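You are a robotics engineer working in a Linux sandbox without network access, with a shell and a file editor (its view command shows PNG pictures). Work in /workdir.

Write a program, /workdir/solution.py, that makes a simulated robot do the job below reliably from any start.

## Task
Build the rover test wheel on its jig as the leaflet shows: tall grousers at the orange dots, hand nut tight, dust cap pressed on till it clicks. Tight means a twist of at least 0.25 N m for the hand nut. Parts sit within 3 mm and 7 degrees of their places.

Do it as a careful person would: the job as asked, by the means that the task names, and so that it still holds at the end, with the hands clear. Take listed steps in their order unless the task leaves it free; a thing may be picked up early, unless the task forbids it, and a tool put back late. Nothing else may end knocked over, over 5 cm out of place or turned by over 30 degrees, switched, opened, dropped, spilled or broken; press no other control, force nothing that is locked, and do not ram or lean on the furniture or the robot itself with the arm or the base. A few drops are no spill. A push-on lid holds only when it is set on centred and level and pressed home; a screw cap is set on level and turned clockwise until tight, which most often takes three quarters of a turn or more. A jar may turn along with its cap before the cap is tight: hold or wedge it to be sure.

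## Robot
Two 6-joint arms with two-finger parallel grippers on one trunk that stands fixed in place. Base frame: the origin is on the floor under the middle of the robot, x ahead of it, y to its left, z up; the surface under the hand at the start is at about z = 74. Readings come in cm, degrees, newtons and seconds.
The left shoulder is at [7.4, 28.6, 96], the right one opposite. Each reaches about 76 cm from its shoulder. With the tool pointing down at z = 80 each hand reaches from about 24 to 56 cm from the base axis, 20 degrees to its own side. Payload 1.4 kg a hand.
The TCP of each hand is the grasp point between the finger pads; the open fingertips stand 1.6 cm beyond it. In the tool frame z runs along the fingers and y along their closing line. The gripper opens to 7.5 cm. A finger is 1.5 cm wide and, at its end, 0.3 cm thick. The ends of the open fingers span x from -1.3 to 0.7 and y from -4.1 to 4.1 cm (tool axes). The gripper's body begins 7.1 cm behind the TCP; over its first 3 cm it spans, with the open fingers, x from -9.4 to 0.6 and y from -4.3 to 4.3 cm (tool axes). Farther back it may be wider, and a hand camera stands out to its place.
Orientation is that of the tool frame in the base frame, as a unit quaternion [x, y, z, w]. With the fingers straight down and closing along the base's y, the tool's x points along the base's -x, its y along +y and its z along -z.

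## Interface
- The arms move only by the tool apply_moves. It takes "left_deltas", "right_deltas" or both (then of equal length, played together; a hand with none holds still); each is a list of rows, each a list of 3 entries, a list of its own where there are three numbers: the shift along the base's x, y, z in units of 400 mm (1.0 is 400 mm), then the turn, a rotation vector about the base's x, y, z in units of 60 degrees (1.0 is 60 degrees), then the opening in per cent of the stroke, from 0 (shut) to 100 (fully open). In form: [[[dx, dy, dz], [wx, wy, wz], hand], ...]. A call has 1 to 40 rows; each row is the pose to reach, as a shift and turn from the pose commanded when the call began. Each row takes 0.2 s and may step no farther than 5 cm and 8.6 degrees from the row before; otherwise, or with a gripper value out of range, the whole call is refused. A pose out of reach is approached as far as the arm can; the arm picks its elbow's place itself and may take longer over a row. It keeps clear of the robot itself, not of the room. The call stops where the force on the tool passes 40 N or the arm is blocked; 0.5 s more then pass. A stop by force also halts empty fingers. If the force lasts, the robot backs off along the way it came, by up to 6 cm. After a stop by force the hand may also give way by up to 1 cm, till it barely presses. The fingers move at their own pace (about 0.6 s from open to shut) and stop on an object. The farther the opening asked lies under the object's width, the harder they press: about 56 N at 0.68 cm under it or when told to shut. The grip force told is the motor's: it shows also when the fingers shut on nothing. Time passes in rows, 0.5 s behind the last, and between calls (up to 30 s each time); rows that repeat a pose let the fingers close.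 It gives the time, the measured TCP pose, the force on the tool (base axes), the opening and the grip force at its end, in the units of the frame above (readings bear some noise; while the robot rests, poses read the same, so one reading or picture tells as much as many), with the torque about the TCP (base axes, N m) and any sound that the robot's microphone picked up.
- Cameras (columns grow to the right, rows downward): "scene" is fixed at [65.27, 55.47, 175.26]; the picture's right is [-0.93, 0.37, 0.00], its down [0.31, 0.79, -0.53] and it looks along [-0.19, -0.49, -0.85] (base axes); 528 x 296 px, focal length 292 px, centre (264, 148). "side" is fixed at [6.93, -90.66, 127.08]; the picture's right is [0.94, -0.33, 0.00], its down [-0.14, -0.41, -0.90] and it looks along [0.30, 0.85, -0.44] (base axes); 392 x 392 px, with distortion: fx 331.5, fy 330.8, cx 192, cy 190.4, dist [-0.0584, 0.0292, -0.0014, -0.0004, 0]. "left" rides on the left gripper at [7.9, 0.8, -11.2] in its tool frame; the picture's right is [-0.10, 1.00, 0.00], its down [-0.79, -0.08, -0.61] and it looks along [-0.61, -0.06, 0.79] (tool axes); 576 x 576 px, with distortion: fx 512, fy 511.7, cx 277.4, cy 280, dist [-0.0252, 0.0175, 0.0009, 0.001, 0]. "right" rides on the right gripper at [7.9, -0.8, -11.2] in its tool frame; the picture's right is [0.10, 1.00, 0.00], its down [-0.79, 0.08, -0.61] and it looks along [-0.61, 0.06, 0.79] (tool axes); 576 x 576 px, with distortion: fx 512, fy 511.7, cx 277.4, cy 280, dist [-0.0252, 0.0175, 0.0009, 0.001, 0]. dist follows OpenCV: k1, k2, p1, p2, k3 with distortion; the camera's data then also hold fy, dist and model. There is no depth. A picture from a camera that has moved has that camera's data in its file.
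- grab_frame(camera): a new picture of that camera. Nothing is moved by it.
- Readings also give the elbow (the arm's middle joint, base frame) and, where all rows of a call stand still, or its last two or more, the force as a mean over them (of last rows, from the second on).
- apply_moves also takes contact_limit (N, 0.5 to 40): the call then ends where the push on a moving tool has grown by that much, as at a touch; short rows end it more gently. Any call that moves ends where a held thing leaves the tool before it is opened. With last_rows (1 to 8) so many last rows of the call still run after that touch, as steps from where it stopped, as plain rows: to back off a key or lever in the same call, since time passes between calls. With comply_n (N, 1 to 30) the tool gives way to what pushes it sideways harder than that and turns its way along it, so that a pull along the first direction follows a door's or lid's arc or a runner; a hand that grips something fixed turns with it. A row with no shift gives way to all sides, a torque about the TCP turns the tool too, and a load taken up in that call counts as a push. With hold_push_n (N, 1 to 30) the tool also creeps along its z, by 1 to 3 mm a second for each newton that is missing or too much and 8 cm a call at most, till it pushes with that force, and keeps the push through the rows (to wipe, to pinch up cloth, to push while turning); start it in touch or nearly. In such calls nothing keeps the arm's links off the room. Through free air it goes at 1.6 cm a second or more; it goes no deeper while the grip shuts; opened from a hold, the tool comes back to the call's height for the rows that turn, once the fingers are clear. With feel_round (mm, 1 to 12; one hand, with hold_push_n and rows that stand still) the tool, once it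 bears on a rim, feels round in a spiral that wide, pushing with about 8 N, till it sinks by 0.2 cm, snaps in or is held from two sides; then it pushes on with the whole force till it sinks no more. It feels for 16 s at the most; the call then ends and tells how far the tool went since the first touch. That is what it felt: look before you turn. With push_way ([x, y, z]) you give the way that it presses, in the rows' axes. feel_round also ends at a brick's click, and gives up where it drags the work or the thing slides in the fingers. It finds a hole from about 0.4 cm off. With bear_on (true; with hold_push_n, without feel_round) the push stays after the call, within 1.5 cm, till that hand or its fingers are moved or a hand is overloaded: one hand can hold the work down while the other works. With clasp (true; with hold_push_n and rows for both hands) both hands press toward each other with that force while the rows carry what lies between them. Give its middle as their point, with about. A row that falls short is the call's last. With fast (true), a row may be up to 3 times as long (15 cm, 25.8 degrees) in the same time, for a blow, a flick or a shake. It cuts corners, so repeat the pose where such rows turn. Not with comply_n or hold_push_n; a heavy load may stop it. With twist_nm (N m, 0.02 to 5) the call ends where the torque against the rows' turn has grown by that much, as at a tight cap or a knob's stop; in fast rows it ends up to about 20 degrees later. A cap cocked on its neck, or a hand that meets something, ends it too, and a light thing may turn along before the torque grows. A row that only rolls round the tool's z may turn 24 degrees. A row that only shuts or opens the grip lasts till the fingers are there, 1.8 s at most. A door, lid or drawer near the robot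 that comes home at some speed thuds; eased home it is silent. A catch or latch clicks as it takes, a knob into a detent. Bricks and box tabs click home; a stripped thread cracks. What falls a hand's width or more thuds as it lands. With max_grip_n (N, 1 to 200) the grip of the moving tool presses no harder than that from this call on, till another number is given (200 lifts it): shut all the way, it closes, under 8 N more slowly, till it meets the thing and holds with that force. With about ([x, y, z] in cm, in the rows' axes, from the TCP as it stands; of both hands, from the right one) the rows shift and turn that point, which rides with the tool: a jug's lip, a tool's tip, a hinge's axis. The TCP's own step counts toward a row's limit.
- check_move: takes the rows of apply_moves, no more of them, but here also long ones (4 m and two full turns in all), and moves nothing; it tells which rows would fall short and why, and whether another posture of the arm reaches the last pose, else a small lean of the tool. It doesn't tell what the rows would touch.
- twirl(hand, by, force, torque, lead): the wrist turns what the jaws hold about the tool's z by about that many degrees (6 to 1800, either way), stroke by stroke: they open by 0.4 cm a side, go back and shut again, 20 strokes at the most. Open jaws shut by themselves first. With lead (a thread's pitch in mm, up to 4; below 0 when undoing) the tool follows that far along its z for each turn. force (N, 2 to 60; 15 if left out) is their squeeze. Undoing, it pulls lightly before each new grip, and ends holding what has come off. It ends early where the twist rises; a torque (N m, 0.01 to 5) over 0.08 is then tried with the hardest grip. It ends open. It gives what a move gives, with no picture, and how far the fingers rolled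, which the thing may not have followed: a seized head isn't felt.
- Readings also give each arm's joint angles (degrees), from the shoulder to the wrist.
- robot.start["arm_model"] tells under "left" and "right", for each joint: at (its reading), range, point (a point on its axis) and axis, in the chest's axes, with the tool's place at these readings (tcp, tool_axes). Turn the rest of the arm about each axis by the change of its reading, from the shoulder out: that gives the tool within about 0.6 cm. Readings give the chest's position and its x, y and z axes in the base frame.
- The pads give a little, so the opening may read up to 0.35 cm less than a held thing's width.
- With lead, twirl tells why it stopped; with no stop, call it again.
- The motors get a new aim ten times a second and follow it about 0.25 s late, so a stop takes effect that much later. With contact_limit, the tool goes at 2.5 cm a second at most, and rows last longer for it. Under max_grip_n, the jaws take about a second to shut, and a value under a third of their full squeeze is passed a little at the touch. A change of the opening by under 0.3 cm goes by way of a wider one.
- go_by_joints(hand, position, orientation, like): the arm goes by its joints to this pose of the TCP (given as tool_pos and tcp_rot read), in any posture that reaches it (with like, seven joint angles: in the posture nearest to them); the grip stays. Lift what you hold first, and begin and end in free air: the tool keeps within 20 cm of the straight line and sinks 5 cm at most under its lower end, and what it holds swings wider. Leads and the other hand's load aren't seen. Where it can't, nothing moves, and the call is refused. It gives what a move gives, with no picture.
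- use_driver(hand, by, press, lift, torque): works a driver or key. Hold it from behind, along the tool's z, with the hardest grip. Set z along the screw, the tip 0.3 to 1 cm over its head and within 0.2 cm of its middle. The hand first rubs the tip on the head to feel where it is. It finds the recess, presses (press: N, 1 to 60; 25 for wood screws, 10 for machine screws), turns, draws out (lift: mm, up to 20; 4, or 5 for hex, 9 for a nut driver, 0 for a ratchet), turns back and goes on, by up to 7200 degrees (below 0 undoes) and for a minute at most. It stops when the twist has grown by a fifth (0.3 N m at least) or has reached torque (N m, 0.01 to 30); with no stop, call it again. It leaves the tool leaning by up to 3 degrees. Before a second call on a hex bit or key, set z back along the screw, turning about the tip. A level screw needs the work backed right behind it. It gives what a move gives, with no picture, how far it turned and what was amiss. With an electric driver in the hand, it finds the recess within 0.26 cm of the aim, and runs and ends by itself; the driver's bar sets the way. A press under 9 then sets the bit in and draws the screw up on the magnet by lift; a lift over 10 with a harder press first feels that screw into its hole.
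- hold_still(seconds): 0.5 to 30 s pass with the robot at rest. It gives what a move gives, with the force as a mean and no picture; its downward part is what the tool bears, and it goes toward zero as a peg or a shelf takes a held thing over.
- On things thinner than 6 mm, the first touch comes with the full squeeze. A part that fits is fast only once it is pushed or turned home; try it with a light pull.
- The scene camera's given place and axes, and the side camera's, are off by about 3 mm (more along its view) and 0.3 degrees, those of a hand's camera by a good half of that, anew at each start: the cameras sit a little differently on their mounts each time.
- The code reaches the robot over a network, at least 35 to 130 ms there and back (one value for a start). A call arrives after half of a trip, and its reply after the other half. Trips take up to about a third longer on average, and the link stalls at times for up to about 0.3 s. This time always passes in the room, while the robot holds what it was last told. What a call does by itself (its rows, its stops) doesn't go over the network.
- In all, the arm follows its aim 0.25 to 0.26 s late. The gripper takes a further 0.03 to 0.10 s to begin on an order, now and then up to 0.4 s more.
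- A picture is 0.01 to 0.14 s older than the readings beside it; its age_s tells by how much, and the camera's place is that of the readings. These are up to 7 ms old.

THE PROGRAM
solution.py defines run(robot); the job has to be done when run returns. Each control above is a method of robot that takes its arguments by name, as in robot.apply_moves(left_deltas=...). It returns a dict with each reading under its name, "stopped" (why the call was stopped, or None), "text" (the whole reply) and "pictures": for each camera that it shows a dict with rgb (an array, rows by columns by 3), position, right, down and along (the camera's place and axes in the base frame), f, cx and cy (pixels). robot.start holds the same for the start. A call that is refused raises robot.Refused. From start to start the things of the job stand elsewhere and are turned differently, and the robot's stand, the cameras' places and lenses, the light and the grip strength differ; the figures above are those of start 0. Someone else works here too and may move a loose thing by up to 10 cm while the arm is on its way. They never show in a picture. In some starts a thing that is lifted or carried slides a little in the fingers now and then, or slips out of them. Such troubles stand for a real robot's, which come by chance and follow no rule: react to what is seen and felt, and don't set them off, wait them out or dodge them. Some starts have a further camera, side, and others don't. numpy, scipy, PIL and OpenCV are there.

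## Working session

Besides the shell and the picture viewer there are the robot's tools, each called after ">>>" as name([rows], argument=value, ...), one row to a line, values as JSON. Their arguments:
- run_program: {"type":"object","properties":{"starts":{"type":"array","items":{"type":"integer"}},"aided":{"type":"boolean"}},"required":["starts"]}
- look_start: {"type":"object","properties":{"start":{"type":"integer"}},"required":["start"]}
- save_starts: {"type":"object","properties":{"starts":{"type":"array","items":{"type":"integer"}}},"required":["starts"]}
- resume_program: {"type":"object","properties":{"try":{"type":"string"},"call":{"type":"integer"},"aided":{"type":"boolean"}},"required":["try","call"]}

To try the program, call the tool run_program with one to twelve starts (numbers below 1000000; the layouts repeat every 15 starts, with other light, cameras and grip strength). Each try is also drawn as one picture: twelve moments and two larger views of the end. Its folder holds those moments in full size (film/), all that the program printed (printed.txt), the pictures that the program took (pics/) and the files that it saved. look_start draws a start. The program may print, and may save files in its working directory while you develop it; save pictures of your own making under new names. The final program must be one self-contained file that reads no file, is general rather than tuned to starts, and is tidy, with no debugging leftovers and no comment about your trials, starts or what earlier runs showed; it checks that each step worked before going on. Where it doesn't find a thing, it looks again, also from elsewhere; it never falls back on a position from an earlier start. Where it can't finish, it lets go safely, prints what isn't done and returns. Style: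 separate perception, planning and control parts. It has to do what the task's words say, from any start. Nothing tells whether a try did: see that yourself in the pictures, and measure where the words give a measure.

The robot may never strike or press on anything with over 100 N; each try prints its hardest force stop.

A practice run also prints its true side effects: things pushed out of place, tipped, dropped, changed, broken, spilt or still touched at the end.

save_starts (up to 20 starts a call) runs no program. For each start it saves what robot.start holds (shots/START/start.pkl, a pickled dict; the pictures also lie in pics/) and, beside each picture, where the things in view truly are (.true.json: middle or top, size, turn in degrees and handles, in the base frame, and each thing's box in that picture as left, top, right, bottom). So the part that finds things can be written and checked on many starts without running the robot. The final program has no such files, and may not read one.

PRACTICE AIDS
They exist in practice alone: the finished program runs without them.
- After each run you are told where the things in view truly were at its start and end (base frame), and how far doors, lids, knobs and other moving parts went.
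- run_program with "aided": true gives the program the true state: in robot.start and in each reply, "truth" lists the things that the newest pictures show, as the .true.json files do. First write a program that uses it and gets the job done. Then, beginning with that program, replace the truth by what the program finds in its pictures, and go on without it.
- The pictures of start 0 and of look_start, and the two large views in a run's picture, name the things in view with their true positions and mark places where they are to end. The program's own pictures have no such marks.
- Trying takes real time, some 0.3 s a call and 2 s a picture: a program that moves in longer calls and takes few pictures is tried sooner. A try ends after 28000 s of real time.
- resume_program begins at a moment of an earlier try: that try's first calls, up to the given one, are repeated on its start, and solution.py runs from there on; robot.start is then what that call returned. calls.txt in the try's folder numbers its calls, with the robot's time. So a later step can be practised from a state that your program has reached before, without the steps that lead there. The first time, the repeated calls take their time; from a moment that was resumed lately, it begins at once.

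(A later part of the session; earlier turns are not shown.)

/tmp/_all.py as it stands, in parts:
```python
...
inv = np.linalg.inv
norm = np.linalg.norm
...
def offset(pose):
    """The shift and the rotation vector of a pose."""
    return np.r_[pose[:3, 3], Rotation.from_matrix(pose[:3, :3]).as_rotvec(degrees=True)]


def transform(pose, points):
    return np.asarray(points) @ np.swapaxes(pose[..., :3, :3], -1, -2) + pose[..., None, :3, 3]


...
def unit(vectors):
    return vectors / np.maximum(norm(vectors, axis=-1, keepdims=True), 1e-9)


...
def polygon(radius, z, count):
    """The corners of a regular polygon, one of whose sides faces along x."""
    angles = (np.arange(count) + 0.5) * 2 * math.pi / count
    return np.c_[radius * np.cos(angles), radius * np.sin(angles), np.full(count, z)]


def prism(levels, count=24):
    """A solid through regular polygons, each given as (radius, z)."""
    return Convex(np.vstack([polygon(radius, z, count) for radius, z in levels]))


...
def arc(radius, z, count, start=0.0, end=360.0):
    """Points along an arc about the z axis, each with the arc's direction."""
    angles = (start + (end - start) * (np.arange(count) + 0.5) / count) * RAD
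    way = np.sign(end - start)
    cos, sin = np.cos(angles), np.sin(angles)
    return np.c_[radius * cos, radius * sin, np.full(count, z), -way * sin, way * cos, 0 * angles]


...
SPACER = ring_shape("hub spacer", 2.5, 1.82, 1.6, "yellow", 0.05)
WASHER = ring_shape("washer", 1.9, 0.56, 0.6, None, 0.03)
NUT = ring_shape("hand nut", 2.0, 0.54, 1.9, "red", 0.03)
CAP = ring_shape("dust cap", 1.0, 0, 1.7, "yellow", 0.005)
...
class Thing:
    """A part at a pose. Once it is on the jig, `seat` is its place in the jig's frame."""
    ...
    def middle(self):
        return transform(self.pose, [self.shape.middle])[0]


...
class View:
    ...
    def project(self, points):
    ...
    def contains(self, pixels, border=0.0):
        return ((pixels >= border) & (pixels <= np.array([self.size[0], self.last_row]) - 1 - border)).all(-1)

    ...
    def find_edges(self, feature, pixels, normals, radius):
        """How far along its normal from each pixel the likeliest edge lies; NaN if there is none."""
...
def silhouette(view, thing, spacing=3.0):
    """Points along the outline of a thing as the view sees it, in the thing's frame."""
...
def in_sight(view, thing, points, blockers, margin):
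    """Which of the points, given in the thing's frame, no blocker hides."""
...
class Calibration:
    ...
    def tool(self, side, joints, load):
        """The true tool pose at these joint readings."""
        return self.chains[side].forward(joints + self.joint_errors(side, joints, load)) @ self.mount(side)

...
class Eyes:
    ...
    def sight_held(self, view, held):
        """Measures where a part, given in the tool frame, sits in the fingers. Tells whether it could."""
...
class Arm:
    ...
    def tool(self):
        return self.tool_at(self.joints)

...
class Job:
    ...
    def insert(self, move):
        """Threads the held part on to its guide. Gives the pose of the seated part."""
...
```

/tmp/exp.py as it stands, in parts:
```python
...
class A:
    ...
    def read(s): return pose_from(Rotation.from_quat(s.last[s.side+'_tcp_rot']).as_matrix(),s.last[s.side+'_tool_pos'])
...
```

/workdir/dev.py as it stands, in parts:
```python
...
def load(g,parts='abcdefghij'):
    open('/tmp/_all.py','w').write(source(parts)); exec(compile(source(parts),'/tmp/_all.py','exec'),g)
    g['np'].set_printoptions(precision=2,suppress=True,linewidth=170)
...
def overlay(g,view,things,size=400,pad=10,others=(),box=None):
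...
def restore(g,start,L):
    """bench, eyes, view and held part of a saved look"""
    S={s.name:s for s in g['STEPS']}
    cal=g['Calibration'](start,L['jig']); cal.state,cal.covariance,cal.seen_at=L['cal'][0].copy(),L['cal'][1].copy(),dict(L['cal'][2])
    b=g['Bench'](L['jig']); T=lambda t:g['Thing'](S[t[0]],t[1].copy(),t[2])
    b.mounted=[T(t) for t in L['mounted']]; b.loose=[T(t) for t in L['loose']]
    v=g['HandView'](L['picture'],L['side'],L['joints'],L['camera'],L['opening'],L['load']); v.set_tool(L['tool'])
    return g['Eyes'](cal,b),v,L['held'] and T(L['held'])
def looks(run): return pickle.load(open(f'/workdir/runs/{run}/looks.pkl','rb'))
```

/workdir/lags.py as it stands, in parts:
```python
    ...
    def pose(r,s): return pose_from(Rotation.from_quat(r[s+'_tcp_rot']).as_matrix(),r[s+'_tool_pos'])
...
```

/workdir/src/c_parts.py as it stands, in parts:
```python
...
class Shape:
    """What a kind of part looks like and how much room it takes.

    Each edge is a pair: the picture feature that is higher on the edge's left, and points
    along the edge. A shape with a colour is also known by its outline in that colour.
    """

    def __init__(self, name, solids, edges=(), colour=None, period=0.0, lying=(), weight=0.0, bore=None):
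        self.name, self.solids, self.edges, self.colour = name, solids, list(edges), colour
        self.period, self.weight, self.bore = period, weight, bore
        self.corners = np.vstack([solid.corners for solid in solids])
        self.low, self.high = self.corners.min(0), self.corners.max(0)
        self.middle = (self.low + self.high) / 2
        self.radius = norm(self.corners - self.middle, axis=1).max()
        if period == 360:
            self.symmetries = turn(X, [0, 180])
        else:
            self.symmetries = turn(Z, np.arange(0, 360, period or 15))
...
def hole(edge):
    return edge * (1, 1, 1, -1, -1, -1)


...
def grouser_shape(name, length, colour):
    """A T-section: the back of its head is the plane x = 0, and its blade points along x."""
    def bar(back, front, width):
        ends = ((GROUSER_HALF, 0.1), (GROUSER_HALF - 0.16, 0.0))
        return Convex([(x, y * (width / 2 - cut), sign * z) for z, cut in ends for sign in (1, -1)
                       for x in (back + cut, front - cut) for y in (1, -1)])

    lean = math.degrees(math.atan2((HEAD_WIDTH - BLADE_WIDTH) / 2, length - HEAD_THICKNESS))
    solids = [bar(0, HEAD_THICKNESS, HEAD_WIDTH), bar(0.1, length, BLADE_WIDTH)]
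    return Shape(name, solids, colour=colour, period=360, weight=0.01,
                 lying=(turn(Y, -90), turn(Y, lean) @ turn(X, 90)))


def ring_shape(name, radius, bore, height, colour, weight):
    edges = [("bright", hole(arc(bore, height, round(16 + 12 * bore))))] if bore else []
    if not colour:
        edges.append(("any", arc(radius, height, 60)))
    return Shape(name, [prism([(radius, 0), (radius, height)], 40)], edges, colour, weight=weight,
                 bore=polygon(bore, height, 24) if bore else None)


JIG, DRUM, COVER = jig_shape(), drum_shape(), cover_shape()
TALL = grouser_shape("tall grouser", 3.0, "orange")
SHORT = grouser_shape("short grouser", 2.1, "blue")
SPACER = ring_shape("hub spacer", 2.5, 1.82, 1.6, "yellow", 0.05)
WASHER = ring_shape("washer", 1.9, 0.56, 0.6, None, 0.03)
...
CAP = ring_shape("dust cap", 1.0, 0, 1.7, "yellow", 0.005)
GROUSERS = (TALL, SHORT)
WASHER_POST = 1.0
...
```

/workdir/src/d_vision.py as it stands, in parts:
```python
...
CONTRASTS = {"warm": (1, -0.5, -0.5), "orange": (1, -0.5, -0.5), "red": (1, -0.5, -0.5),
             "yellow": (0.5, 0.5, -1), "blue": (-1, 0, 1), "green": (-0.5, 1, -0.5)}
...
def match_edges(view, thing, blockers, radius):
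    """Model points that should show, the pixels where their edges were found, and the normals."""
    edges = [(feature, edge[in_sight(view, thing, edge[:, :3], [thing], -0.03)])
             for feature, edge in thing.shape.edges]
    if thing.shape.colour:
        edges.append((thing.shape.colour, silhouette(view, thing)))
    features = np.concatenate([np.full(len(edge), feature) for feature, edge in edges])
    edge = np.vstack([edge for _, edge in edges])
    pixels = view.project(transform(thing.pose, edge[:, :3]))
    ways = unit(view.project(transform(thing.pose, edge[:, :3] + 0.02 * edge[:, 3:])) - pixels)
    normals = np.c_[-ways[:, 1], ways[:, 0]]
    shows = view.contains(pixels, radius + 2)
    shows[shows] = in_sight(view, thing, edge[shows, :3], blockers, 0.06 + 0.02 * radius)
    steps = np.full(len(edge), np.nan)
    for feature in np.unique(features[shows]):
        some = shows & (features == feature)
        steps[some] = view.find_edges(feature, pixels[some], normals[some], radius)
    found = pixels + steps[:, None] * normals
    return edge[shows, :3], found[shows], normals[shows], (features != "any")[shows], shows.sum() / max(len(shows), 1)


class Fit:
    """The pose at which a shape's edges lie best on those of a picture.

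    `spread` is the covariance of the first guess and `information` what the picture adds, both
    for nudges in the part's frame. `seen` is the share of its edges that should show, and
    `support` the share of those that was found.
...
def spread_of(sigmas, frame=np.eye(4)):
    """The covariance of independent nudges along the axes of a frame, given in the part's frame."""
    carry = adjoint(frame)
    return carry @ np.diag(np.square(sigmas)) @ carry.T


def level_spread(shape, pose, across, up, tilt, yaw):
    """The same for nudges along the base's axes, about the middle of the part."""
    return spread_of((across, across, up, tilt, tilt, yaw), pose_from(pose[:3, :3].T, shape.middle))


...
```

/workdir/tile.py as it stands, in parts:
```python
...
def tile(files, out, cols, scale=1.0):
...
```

```bash
cd /workdir; cat > /tmp/e1.py <<'EOF'
import sys; sys.path.insert(0,'/workdir')
import dev; dev.load(globals())
for run in ('011_start4','011_start0','011_start2','011_start6'):
    st,LL=dev.looks(run)
    for L in LL:
        if not L['held']: continue
        eyes,v,held=dev.restore(globals(),st,L)
        if not held.shape.colour: continue
        fit=eyes.sight_held(v,held)
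        if not fit: print('none'); continue
        t=Thing(held.shape,fit.pose)
        e=silhouette(v,t); px=v.project(transform(t.pose,e[:,:3])); ways=unit(v.project(transform(t.pose,e[:,:3]+.02*e[:,3:]))-px); n=np.c_[-ways[:,1],ways[:,0]]
        ok=v.contains(px,6); ok[ok]=in_sight(v,t,e[ok,:3],v.hand,.1); px,n=px[ok],n[ok]
        a=v.find_edges(held.shape.colour,px,n,3); b=v.find_edges('any',px,n,3)
        print(run,L['k'],held.shape.name,'bias %.2f'%fit.bias,'col %.2f any %.2f diff %.2f sd %.2f'%(np.nanmedian(a),np.nanmedian(b),np.nanmedian(b-a),np.nanstd(b-a)),'sig',np.sqrt(np.diag(inv(fit.information+1e-4*np.eye(6)))))
EOF
python /tmp/e1.py
```

```text
011_start4 41 hub spacer bias -0.26 col -0.26 any 0.42 diff 0.72 sd 0.54 sig [0.03 0.01 0.01 0.13 0.12 2.21]
011_start4 43 hub spacer bias -0.21 col -0.23 any 0.47 diff 0.72 sd 0.45 sig [0.03 0.01 0.01 0.13 0.12 2.3 ]
011_start4 68 tall grouser bias -0.30 col -0.33 any 0.37 diff 0.73 sd 0.55 sig [0.01 0.06 0.06 0.21 0.22 0.42]
011_start4 70 tall grouser bias -0.09 col -0.06 any 0.44 diff 0.69 sd 0.65 sig [0.01 0.06 0.06 0.21 0.23 0.44]
011_start4 82 tall grouser bias -0.18 col -0.13 any 0.55 diff 0.82 sd 0.46 sig [0.01 0.06 0.06 0.22 0.24 0.46]
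011_start4 84 tall grouser bias -0.22 col -0.20 any 0.49 diff 0.80 sd 0.48 sig [0.01 0.06 0.06 0.21 0.24 0.46]
011_start4 96 tall grouser bias 0.03 col 0.05 any 0.57 diff 0.59 sd 0.69 sig [0.01 0.08 0.08 0.35 0.25 0.47]
011_start4 100 tall grouser bias -0.01 col -0.01 any 0.51 diff 0.57 sd 0.70 sig [0.   0.07 0.07 0.31 0.23 0.45]
011_start4 102 tall grouser bias -0.11 col -0.09 any 0.35 diff 0.47 sd 0.60 sig [0.   0.06 0.05 0.21 0.18 0.41]
011_start4 116 tall grouser bias -0.33 col -0.35 any 0.29 diff 0.69 sd 0.51 sig [0.01 0.06 0.07 0.2  0.26 0.41]
011_start4 118 tall grouser bias -0.26 col -0.28 any 0.32 diff 0.72 sd 0.58 sig [0.01 0.06 0.08 0.2  0.26 0.41]
011_start4 132 tall grouser bias -0.15 col -0.14 any 0.35 diff 0.56 sd 0.61 sig [0.   0.06 0.01 0.86 0.13 0.67]
011_start4 134 tall grouser bias -0.23 col -0.22 any 0.32 diff 0.54 sd 0.60 sig [0.   0.06 0.01 0.83 0.12 0.59]
011_start4 150 short grouser bias -0.13 col -0.11 any 0.73 diff 0.95 sd 0.50 sig [0.01 0.1  0.07 0.47 0.21 0.72]
011_start4 152 short grouser bias -0.05 col -0.05 any 0.80 diff 0.96 sd 0.58 sig [0.01 0.11 0.07 0.48 0.21 0.73]
011_start4 156 short grouser bias -0.05 col -0.05 any 0.85 diff 0.96 sd 0.56 sig [0.01 0.1  0.07 0.45 0.2  0.7 ]
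011_start4 158 short grouser bias -0.06 col -0.06 any 0.84 diff 0.96 sd 0.53 sig [0.01 0.11 0.08 0.49 0.21 0.74]
011_start4 162 short grouser bias -0.03 col -0.03 any 0.89 diff 0.96 sd 0.53 sig [0.01 0.1  0.07 0.46 0.2  0.7 ]
011_start4 164 short grouser bias -0.10 col -0.08 any 0.85 diff 0.97 sd 0.51 sig [0.01 0.1  0.07 0.47 0.21 0.7 ]
011_start0 41 hub spacer bias -0.22 col -0.20 any 0.31 diff 0.53 sd 0.51 sig [0.03 0.01 0.01 0.13 0.13 2.33]
011_start0 66 tall grouser bias -0.04 col -0.01 any 0.38 diff 0.31 sd 0.58 sig [0.   0.06 0.05 0.21 0.17 0.4 ]
011_start0 68 tall grouser bias -0.01 col -0.01 any 0.39 diff 0.37 sd 0.58 sig [0.   0.05 0.05 0.21 0.17 0.39]
011_start0 80 tall grouser bias -0.06 col -0.02 any 0.28 diff 0.27 sd 0.75 sig [0.01 0.05 0.06 0.2  0.26 0.43]
011_start0 82 tall grouser bias -0.03 col -0.03 any 0.17 diff 0.18 sd 0.77 sig [0.01 0.05 0.06 0.21 0.25 0.43]
011_start0 95 tall grouser bias -0.22 col -0.26 any -0.07 diff 0.19 sd 0.61 sig [0.01 0.05 0.1  0.2  0.29 0.36]
011_start0 97 tall grouser bias 0.01 col 0.03 any 0.34 diff 0.22 sd 0.67 sig [0.02 0.06 0.12 0.21 0.33 0.37]
011_start0 109 tall grouser bias -0.58 col -0.61 any -0.12 diff 0.62 sd 0.40 sig [0.06 0.01 0.03 0.2  0.36 0.33]
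011_start0 111 tall grouser bias -0.54 col -0.56 any -0.06 diff 0.64 sd 0.48 sig [0.07 0.01 0.04 0.2  0.41 0.34]
011_start0 123 tall grouser bias -0.55 col -0.58 any -0.03 diff 0.60 sd 0.54 sig [0.04 0.   0.01 0.15 0.25 0.14]
011_start0 125 tall grouser bias -0.69 col -0.75 any -0.22 diff 0.63 sd 0.58 sig [0.03 0.   0.01 0.13 0.24 0.13]
011_start0 137 short grouser bias -0.45 col -0.49 any 0.60 diff 1.01 sd 0.56 sig [0.01 0.11 0.08 0.46 0.22 0.71]
011_start0 139 short grouser bias -0.23 col -0.23 any 0.73 diff 1.00 sd 0.56 sig [0.01 0.11 0.08 0.47 0.24 0.79]
011_start0 147 short grouser bias -0.11 col -0.07 any 0.92 diff 0.99 sd 0.55 sig [0.01 0.11 0.08 0.47 0.24 0.79]
011_start0 149 short grouser bias -0.13 col -0.11 any 0.89 diff 1.02 sd 0.56 sig [0.01 0.12 0.09 0.49 0.23 0.82]
011_start0 155 short grouser bias -0.11 col -0.10 any 0.91 diff 1.04 sd 0.64 sig [0.01 0.12 0.08 0.49 0.22 0.79]
011_start2 41 hub spacer bias -0.05 col -0.07 any 0.76 diff 0.76 sd 0.82 sig [0.03 0.01 0.01 0.11 0.11 3.06]
011_start2 43 hub spacer bias -0.52 col -0.54 any 0.53 diff 0.90 sd 1.09 sig [0.04 0.01 0.01 0.15 0.14 3.91]
011_start2 97 hand nut bias -0.29 col -0.36 any 0.06 diff 0.57 sd 0.61 sig [0.05 0.01 0.03 0.35 0.36 4.41]
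011_start2 99 hand nut bias -0.27 col -0.28 any -0.23 diff 0.13 sd 0.92 sig [0.1  0.01 0.05 0.44 0.53 3.64]
011_start6 45 hub spacer bias -0.34 col -0.36 any 0.69 diff 0.96 sd 0.59 sig [0.03 0.01 0.01 0.13 0.13 2.52]
011_start6 104 hand nut bias -0.20 col -0.16 any 0.08 diff 0.29 sd 0.46 sig [0.07 0.01 0.04 0.29 0.34 4.76]
011_start6 106 hand nut bias -0.25 col -0.26 any -0.01 diff 0.32 sd 0.76 sig [0.1  0.01 0.04 0.35 0.43 3.78]
```

```bash
cd /workdir; cat > /tmp/e2.py <<'EOF'
import sys; sys.path.insert(0,'/workdir')
import dev,tile; dev.load(globals())
ims=[]
for run in ('011_start2','011_start6'):
    st,LL=dev.looks(run); seen=set()
    for L in LL:
        if not L['held']: continue
        eyes,v,held=dev.restore(globals(),st,L)
        if held.shape not in (NUT,WASHER,SPACER) or held.shape in seen: continue
        seen.add(held.shape)
        fit=eyes.sight_held(v,held)
        t=Thing(held.shape,fit.pose); c=v.project(t.middle[None])[0]
        ims.append(dev.overlay(globals(),v,[t],size=600,box=(*c,130)))
tile.tile(ims,'v/a.png',3,1)
EOF
python /tmp/e2.py
```

```text
(no output)
```

View /workdir/v/a.png

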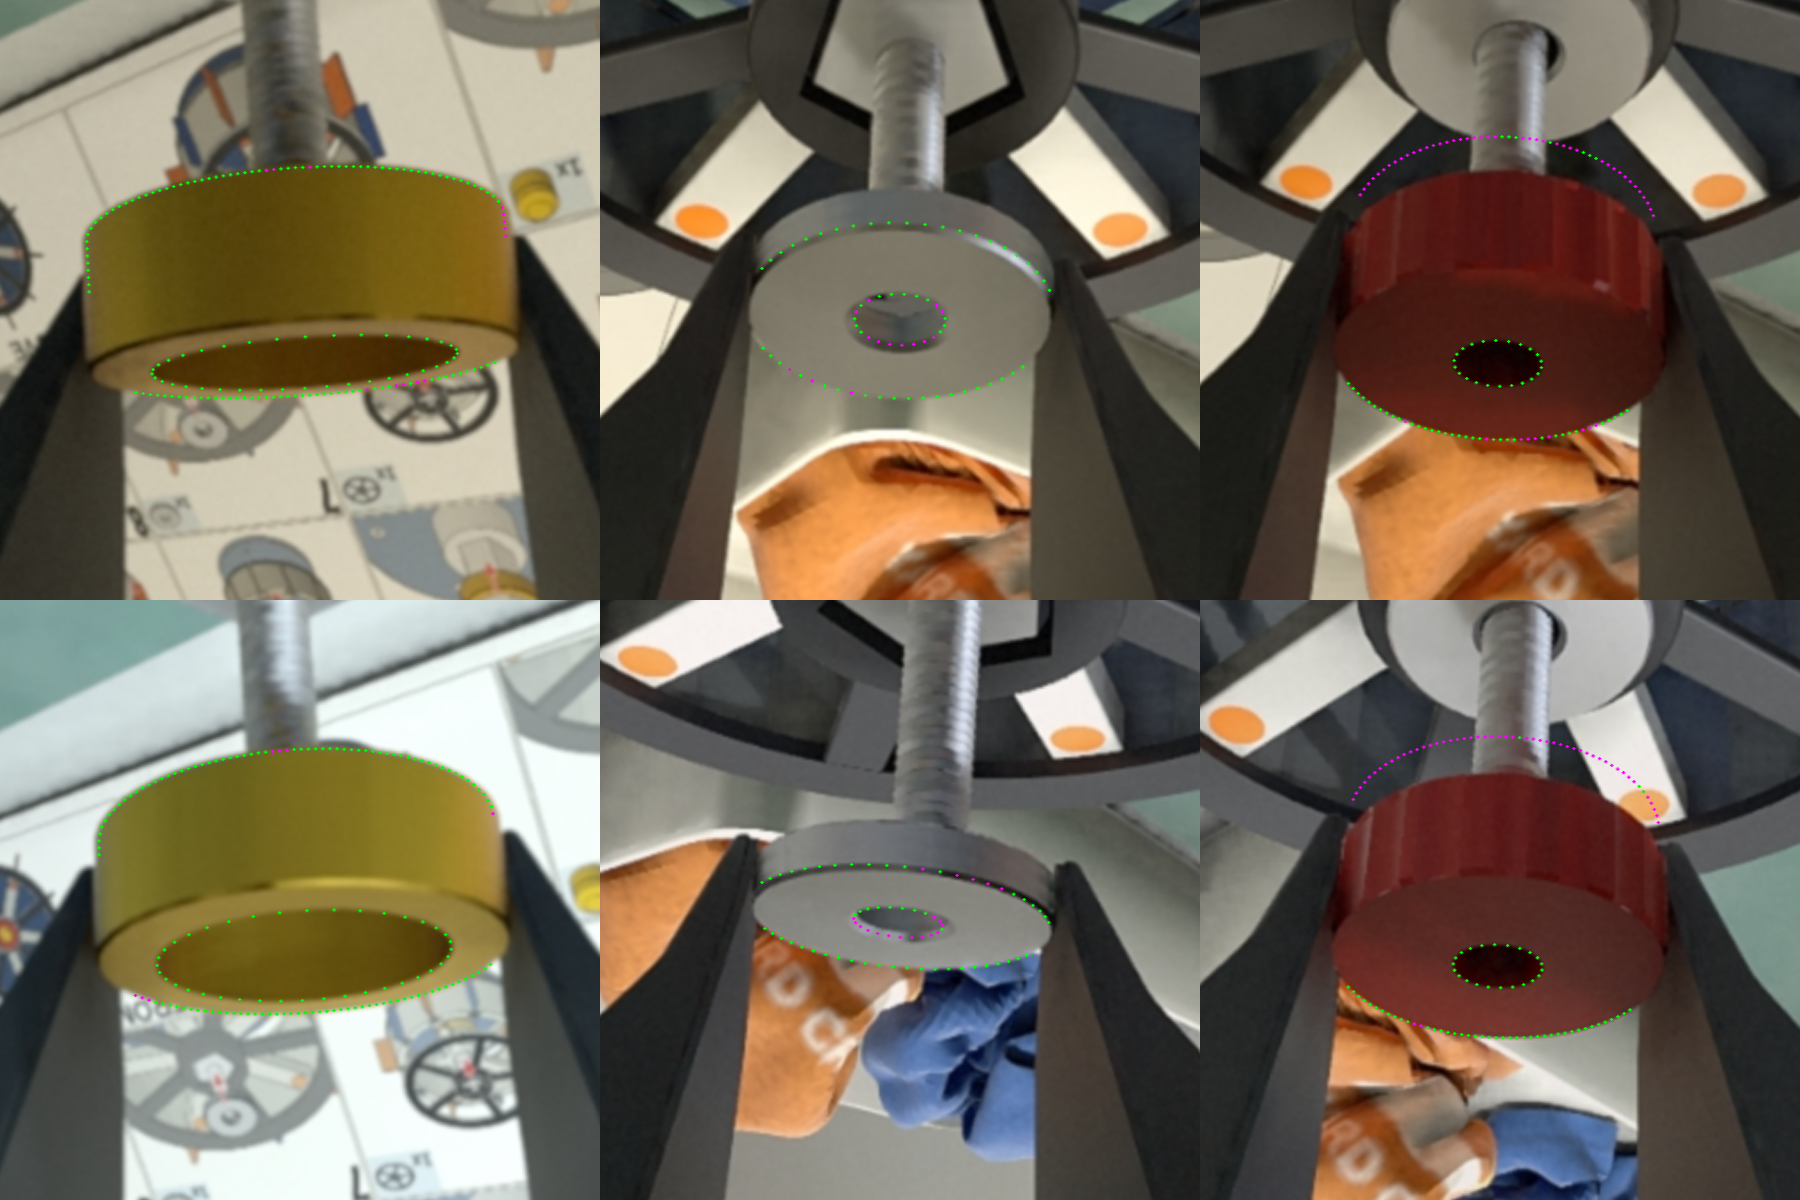

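```bash
cd /workdir; cat > /tmp/e3.py <<'EOF'
import sys; sys.path.insert(0,'/workdir')
import dev,tile,glob; dev.load(globals())
ims={NUT:[],CAP:[]}
for run in ('011_start2','011_start6','011_start0','011_start4'):
    st,LL=dev.looks(run)
    for L in LL:
        eyes,v,held=dev.restore(globals(),st,L)
        for t in eyes.bench.loose:
            if t.shape in ims:
                c=v.project(t.middle[None])[0]; d=norm(t.middle-v.pose[:3,3])
                if v.contains(c,30) and d<36:
                    el=math.degrees(math.asin((v.pose[2,3]-t.middle[2])/d))
                    ims[t.shape].append((el,d,run,L['k'],dev.overlay(globals(),v,[],size=300,box=(*c,512*(t.shape.radius+1)/d))))
out=[]
for s in ims:
    a=sorted(ims[s],key=lambda x:x[0]+x[1])[:6]; print([x[:4] for x in a]); out+=[x[4] for x in a]+[np.zeros((300,300,3),np.uint8)]*(6-len(a))
tile.tile(out,'v/a.png',6,1)
EOF
python /tmp/e3.py
```

```text
[(31.917267549904828, np.float64(35.88387783682159), '011_start4', 145), (47.054326910247504, np.float64(21.024813548581864), '011_start2', 92), (47.435732361899476, np.float64(20.887183529427016), '011_start6', 99), (43.73324781030593, np.float64(32.53924152410445), '011_start0', 66), (43.51569240827963, np.float64(32.88122073260817), '011_start0', 68), (47.16509013522361, np.float64(30.437736924146375), '011_start4', 96)]
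[(22.810883834312, np.float64(34.943200619459525), '011_start4', 134), (23.180169546082396, np.float64(35.60368044407006), '011_start4', 132), (38.41576092448753, np.float64(27.597211178666583), '011_start0', 118), (36.66390079196838, np.float64(32.30457522779293), '011_start6', 91), (36.714491155205465, np.float64(32.53664040356645), '011_start6', 93), (36.419264715692805, np.float64(34.741970736416), '011_start4', 91)]
```

View /workdir/v/a.png

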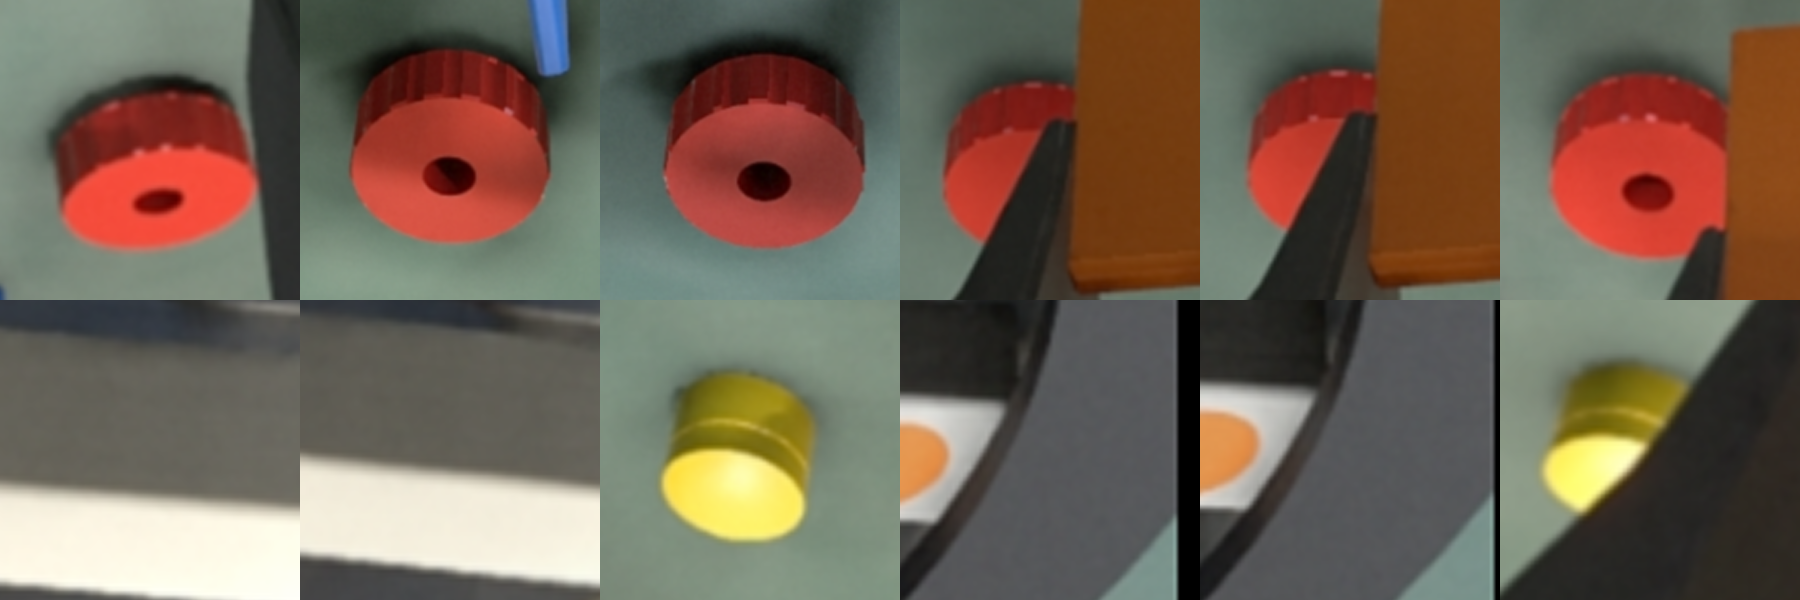

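```bash
cd /workdir; head -12 runs/011_start2/calls.txt | cut -c1-200; tail -4 runs/011_start2/calls.txt | cut -c1-200; tail -32 runs/011_start2/notes.txt; python - <<'EOF'
import pickle
s,L=pickle.load(open('/workdir/runs/011_start2/log.pkl','rb')); print(len(L)); print(L[-1][2]['text'])
EOF
```

```text
1 3.2 s apply_moves
2 6.5 s apply_moves
3 6.6 s grab_frame
4 10.5 s apply_moves
5 10.6 s grab_frame
6 14.2 s apply_moves
7 14.3 s grab_frame
8 18.1 s apply_moves
9 18.2 s grab_frame
10 22.6 s apply_moves
11 22.7 s grab_frame
12 27.2 s apply_moves
97 217.2 s grab_frame
98 220.3 s apply_moves
99 220.4 s grab_frame
100 223.9 s apply_moves
[46 t118 cpu34]  lower 1.00 [ 0.16 -0.03  0.45 -0.11 -0.57 -0.06] [-2.2, 1.8, -0.1]
[50 t126 cpu35] pick left wheel drum [54.5  31.81 78.01] change [-0.12 -0.25  0.08 -0.2   0.17  0.28] cost 0.24
[52 t130 cpu35]  miss [ 0.19 -0.19  0.07] width 1.38 1.40
[55 t136 cpu36]  look (0.83, 302.0) [ 0.08 -0.   -0.07 -0.01 -0.4  -0.03] None
[55 t136 cpu36]   err [-0.   -0.14  0.27 -0.13 -0.09 -0.07] q [ 0.1  -0.3  -0.06  0.04  0.07  0.11]
[56 t139 cpu36]  lower 5.16 [ 0.13 -0.14 -0.45 -0.17 -0.24  0.09] [1.4, -1.5, -1.2]
[57 t140 cpu36]  lower 3.26 [ 0.06  0.07 -0.21 -0.04 -0.42 -0.06] [-1.1, 0.8, -3.0]
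[58 t142 cpu36]  lower -0.40 [ 0.02  0.08  0.28  0.07 -0.27  0.02] [1.5, -1.2, -0.7]
[64 t154 cpu36] pick right wheel cover [ 56.94 -46.43  75.78] change [ 0.21  0.11  0.09 -0.13 -0.19  0.02] cost 0.82
[66 t160 cpu36]  miss [-0.05 -0.05  0.07] width 4.64 4.76
[69 t167 cpu37]  look (0.85, 166.0) [-0.04  0.   -0.03 -0.07 -0.04 -0.05] wheel drum
[69 t167 cpu37]   err [ 0.07 -0.11 -0.11 -0.24  0.03 -0.08] q [-0.04  0.01 -0.2   0.17  0.04 -0.06]
[70 t169 cpu37]  lower 2.16 [-0.18  0.14 -0.29 -0.13  0.18 -0.11] [3.1, 0.5, 0.8]
[71 t170 cpu38]  lower 0.26 [ 0.02 -0.02  0.26  0.03 -0.12 -0.14] [1.8, 0.6, 0.4]
[72 t171 cpu38]  lower -0.40 [ 0.06  0.03  0.4   0.08  0.03 -0.11] [2.4, 0.6, 1.8]
[77 t179 cpu38] pick right washer [ 62.45 -25.58  76.19] change [-0.02 -0.03 -0.07  0.06  0.07  0.  ] cost 0.69
[79 t184 cpu38]  miss [ 0.06 -0.11  0.21] width 3.67 3.79
[82 t189 cpu39]  look (0.75, 50.0) [ 0.02  0.01 -0.01 -0.31 -0.26  0.23] wheel cover
[82 t189 cpu39]   err [-0.15 -0.07 -0.32  0.05  0.11  0.14] q [-0.14 -0.11  0.55 -0.22  0.46  0.04]
[84 t192 cpu40]  look (0.75, 50.0) [-0.03 -0.01  0.02 -0.06  0.11  0.04] wheel cover
[84 t192 cpu40]   err [-0.08  0.01 -0.07 -0.56  0.07  0.24] q [ 0.18 -0.41  1.04 -0.66 -0.43 -0.19]
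[85 t195 cpu40]   err [ 0.1  -0.09  0.17 -0.1  -0.28 -0.15] q [-0.05  0.03 -0.38  0.05 -0.11  0.07]
[86 t198 cpu40]   err [-0.03 -0.02  0.04  0.09  0.01 -0.01] q [-0.05 -0.07  0.04  0.04  0.1  -0.01]
[87 t200 cpu40]  lower 2.50 [ 0.08  0.04  0.1   0.07 -0.11 -0.01] [1.3, 0.2, -0.7]
[88 t201 cpu40]  lower 0.80 [-0.03 -0.05  0.02  0.18  0.1  -0.12] [-5.3, -2.8, -0.9]
[92 t207 cpu40] pick right hand nut [ 52.97 -24.19  75.79] change [-0.08 -0.03 -0.14 -0.17  0.37 -0.  ] cost 0.31
[94 t212 cpu40]  miss [-0.04 -0.04  0.02] width 3.88 3.99
[97 t217 cpu41]  look (0.58, 67.0) [ 0.4   0.04 -0.15  0.17 -0.61 -0.15] wheel cover
[97 t217 cpu41]   err [ 0.17 -0.06 -0.42  0.41 -0.22 -0.13] q [-0.17 -0.42  1.14 -0.45  0.37 -0.12]
[99 t220 cpu42]  look (0.61, 73.0) [ 0.55  0.08 -0.2   0.4   5.48 -0.32] wheel cover
[99 t220 cpu42]   err [ 0.51  0.11 -0.24  0.24  5.64 -0.2 ] q [ 0.08  0.1  -0.15  0.2  -0.11 -0.08]
[100 t224 cpu42]   err [-0.01 -0.05 -0.1  -0.3   0.04 -0.14] q [ 0.08 -0.    0.23 -0.21 -0.37  0.06]
100
time: 223.9
left_tool_pos: [33.63, 40.01, 104.15]
left_tcp_rot: [-0.172, 0.976, 0.022, 0.13]
left_ft_force: [1.3, -0.1, -0.4]
left_ft_torque: [-0.04, 0.02, -0.04]
left_grip_width: 2.87
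left_grip_force: 0.0
left_joint angles: [-20.0, 1.8, 0.0, 88.0, 75.0, 89.9, 0.1]
left_elbow: [8.7, 31.0, 122.41]
right_tool_pos: [54.08, -7.1, 91.89]
right_tcp_rot: [-0.229, 0.941, 0.052, 0.245]
right_ft_force: [-7.7, -3.9, -2.1]
right_ft_torque: [-0.09, 0.09, 0.01]
right_grip_width: 3.88
right_grip_force: 58.2
right_joint angles: [25.6, 43.8, 0.0, 60.1, 47.2, 89.9, -1.8]
right_elbow: [24.32, -21.19, 115.11]
right joints allow a turn about the tool's z of: [120.0, -120.0]
chest position: [-0.01, 0.01, 95.99]
chest axes: [[1.0, 0.0, 0.0], [0.0, 1.0, 0.0], [0.0, 0.0, 1.0]]
```

```bash
cd /workdir; python - <<'EOF'
import re
p='src/d_vision.py'; s=open(p).read()
s=s.replace('''    if thing.shape.colour:
        edges.append((thing.shape.colour, silhouette(view, thing)))
''','''    if thing.shape.outline:
        edges.append((thing.shape.outline, silhouette(view, thing)))
''')
s=s.replace('''    found = pixels + steps[:, None] * normals
    return edge[shows, :3], found[shows], normals[shows], (features != "any")[shows], shows.sum() / max(len(shows), 1)
''','''    found = pixels + steps[:, None] * normals
    tinted = np.isin(features, list(CONTRASTS)) & ~np.isnan(steps)
    if radius <= 3 and tinted.any():
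        # A colour's contrast puts the edge a little inside the part; the plain picture puts it right.
        found[tinted] += 0.5 * normals[tinted]
        found[tinted] += view.find_edges("any", found[tinted], normals[tinted], 1.5)[:, None] * normals[tinted]
    signed = np.isin(features, ["bright", "dark"])
    return edge[shows, :3], found[shows], normals[shows], signed[shows], shows.sum() / max(len(shows), 1)
''')
open(p,'w').write(s)
p='src/c_parts.py'; s=open(p).read()
s=s.replace('''    along the edge. A shape with a colour is also known by its outline in that colour.
    """

    def __init__(self, name, solids, edges=(), colour=None, period=0.0, lying=(), weight=0.0, bore=None):
        self.name, self.solids, self.edges, self.colour = name, solids, list(edges), colour
''','''    along the edge. A small part is also known by its outline, in its colour if it has one.
    """

    def __init__(self, name, solids, edges=(), outline=None, period=0.0, lying=(), weight=0.0, bore=None):
        self.name, self.solids, self.edges = name, solids, list(edges)
        self.outline, self.colour = outline, None if outline == "any" else outline
''')
s=s.replace("return Shape(name, solids, colour=colour, period=360","return Shape(name, solids, outline=colour, period=360")
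old=s[s.index('def ring_shape'):s.index('JIG, DRUM, COVER =')]
new='''def ring_shape(name, outline, radius, bore, height, chamfer, weight, boss=0.0):
    """A turned part with chamfered rims. Up to the height of its boss it is only half as wide."""
    solids = [prism([(radius - chamfer, boss), (radius, boss + chamfer),
                     (radius, height - chamfer), (radius - chamfer, height)], 40)]
    solids += [prism([(radius / 2, 0), (radius / 2, boss)], 12)] if boss else []
    edges = [("any", arc(radius - chamfer, height, round(24 * radius)))]
    edges += [("bright", hole(arc(bore, height, round(16 + 12 * bore))))] if bore else []
    return Shape(name, solids, edges, outline, weight=weight, bore=polygon(bore, height, 24) if bore else None)


'''
s=s.replace(old,new)
old=s[s.index('SPACER = ring_shape'):s.index('GROUSERS = ')]
new='''SPACER = ring_shape("hub spacer", "yellow", 2.5, 1.82, 1.6, 0.08, 0.05)
WASHER = ring_shape("washer", "any", 1.9, 0.6, 0.6, 0.08, 0.03)
NUT = ring_shape("hand nut", "red", 1.97, 0.54, 1.9, 0.05, 0.03, boss=0.5)
CAP = ring_shape("dust cap", "yellow", 1.0, 0, 1.7, 0.08, 0.005)
'''
s=s.replace(old,new)
open(p,'w').write(s)
EOF
cat > /tmp/e4.py <<'EOF'
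import sys; sys.path.insert(0,'/workdir')
import dev,tile,glob; dev.load(globals())
from scipy.optimize import minimize
which={'spacer':SPACER,'washer':WASHER,'nut':NUT,'cap':CAP}[sys.argv[1]]
data=[]
for run in ('011_start2','011_start6','011_start0','011_start4'):
    st,LL=dev.looks(run); got=False
    for L in LL:
        eyes,v,held=dev.restore(globals(),st,L)
        if held and held.shape is which and not got:
            got=True; data.append((v,v.tool@held.pose,'held',[]))
        for t in eyes.bench.loose:
            if t.shape is which and not held:
                c=v.project(t.middle[None])[0]; d=norm(t.middle-v.pose[:3,3])
                if v.contains(c,40) and d<(30 if which is CAP else 25):
                    f=eyes.fit(v,which,t.pose,level_spread(which,t.pose,.3,.1,.3,1))
                    if f.support>.5: data.append((v,f.pose,'loose',[]))
print(len(data),[d[2] for d in data])
def shape(p):
    if which is SPACER: return ring_shape('x','yellow',2.5,p[0],p[1],p[2],0)
    if which is WASHER: return ring_shape('x','any',1.9,p[0],p[1],p[2],0)
    if which is NUT: return ring_shape('x','red',1.97,p[0],1.9,p[2],0,p[1])
    return ring_shape('x','yellow',p[0],0,1.7,p[1],0)
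P0={SPACER:[1.82,1.6,.08],WASHER:[.6,.6,.08],NUT:[.54,.5,.05],CAP:[1.0,.08]}[which]
def fits(sh): return [Fit(v,sh,pose,spread_of([.3]*3+[2]*3),o,(8,5,3,2,2)) for v,pose,_,o in data]
def cost(p):
    if min(p)<.005: return 9
    sh=shape(p); c=[]
    for f,(v,_,_,o) in zip(fits(sh),data):
        pts,found,n,sg,seen=match_edges(v,Thing(sh,f.pose),v.hand,2)
        e=((v.project(transform(f.pose,pts))-found)*n).sum(1)
        c.append(np.minimum(np.nan_to_num(np.abs(e),nan=1.5),1.5).mean())
    return np.mean(c)
print('start',cost(P0))
r=minimize(cost,P0,method='Nelder-Mead',options=dict(initial_simplex=np.vstack([P0,P0+np.eye(len(P0))*.04]),maxfev=70))
print(r.x.round(3).tolist(),r.fun)
sh=shape(r.x); ims=[]
for f,(v,pose,kind,o) in zip(fits(sh),data):
    print(kind,'%.2f'%f.support,offset(inv(pose)@f.pose),'z %.2f'%f.pose[2,3])
    t=Thing(sh,f.pose); c=v.project(t.middle[None])[0]
    ims.append(dev.overlay(globals(),v,[t],size=450,box=(*c,512*(sh.radius+.5)/norm(t.middle-v.pose[:3,3]))))
pickle=__import__('pickle'); pickle.dump(ims[:4],open(f'/tmp/im_{sys.argv[1]}.pkl','wb'))
EOF
(python /tmp/e4.py spacer; python /tmp/e4.py nut) > /tmp/o1 2>&1 & (python /tmp/e4.py washer; python /tmp/e4.py cap) > /tmp/o2 2>&1; wait; cat /tmp/o1 /tmp/o2
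```

```text
8 ['loose', 'held', 'loose', 'held', 'loose', 'held', 'loose', 'held']
start 0.5333015002276934
[1.815, 1.613, 0.016] 0.35057346057966277
loose 0.82 [ 0.18  0.04 -0.11 -0.15  0.53 -0.25] z 74.80
held 0.87 [-0.16 -0.01  0.05  0.28  0.56 -0.08] z 88.90
loose 0.97 [ 0.13 -0.13 -0.13  0.55  0.48  1.46] z 74.82
held 0.95 [ 0.08 -0.01  0.02  0.08 -0.43  0.02] z 89.18
loose 0.89 [ 0.07 -0.14 -0.11  0.53  0.37 -2.13] z 75.13
held 0.91 [ 0.07 -0.03  0.03 -0.19  0.01  0.24] z 89.13
loose 0.88 [ 0.21 -0.06 -0.15  0.3   0.51  0.12] z 74.72
held 0.91 [ 0.02 -0.02  0.12 -0.13  0.34 -0.31] z 89.22
4 ['loose', 'held', 'loose', 'held']
start 0.45157700327817524
[0.529, 0.56, 0.033] 0.307594725589781
loose 0.92 [-0.02 -0.01  0.   -0.04  0.27  0.72] z 74.99
held 0.91 [-0.1   0.    0.14 -0.04 -0.09  0.05] z 89.46
loose 0.88 [-0.04 -0.02  0.02 -0.32  0.6  -0.36] z 75.07
held 0.91 [-0.26  0.    0.14 -0.1   2.21 -0.28] z 89.56
4 ['loose', 'held', 'loose', 'held']
start 0.41849618556928725
[0.678, 0.611, 0.044] 0.2852333958617025
loose 0.92 [ 0.11  0.01 -0.13  0.04  0.82 -0.3 ] z 75.93
held 0.89 [ 0.02  0.01  0.02 -0.17  0.52  0.71] z 89.35
loose 0.92 [ 0.16  0.1  -0.12 -0.24  0.56  0.24] z 75.71
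held 0.90 [ 0.31  0.01 -0.12  1.19  0.84  0.03] z 89.13
1 ['loose']
start 0.6042796951871732
[0.99, 0.175] 0.47020919304405795
loose 0.85 [-0.24  0.04  0.24  0.19 -1.91 -0.02] z 75.00
```

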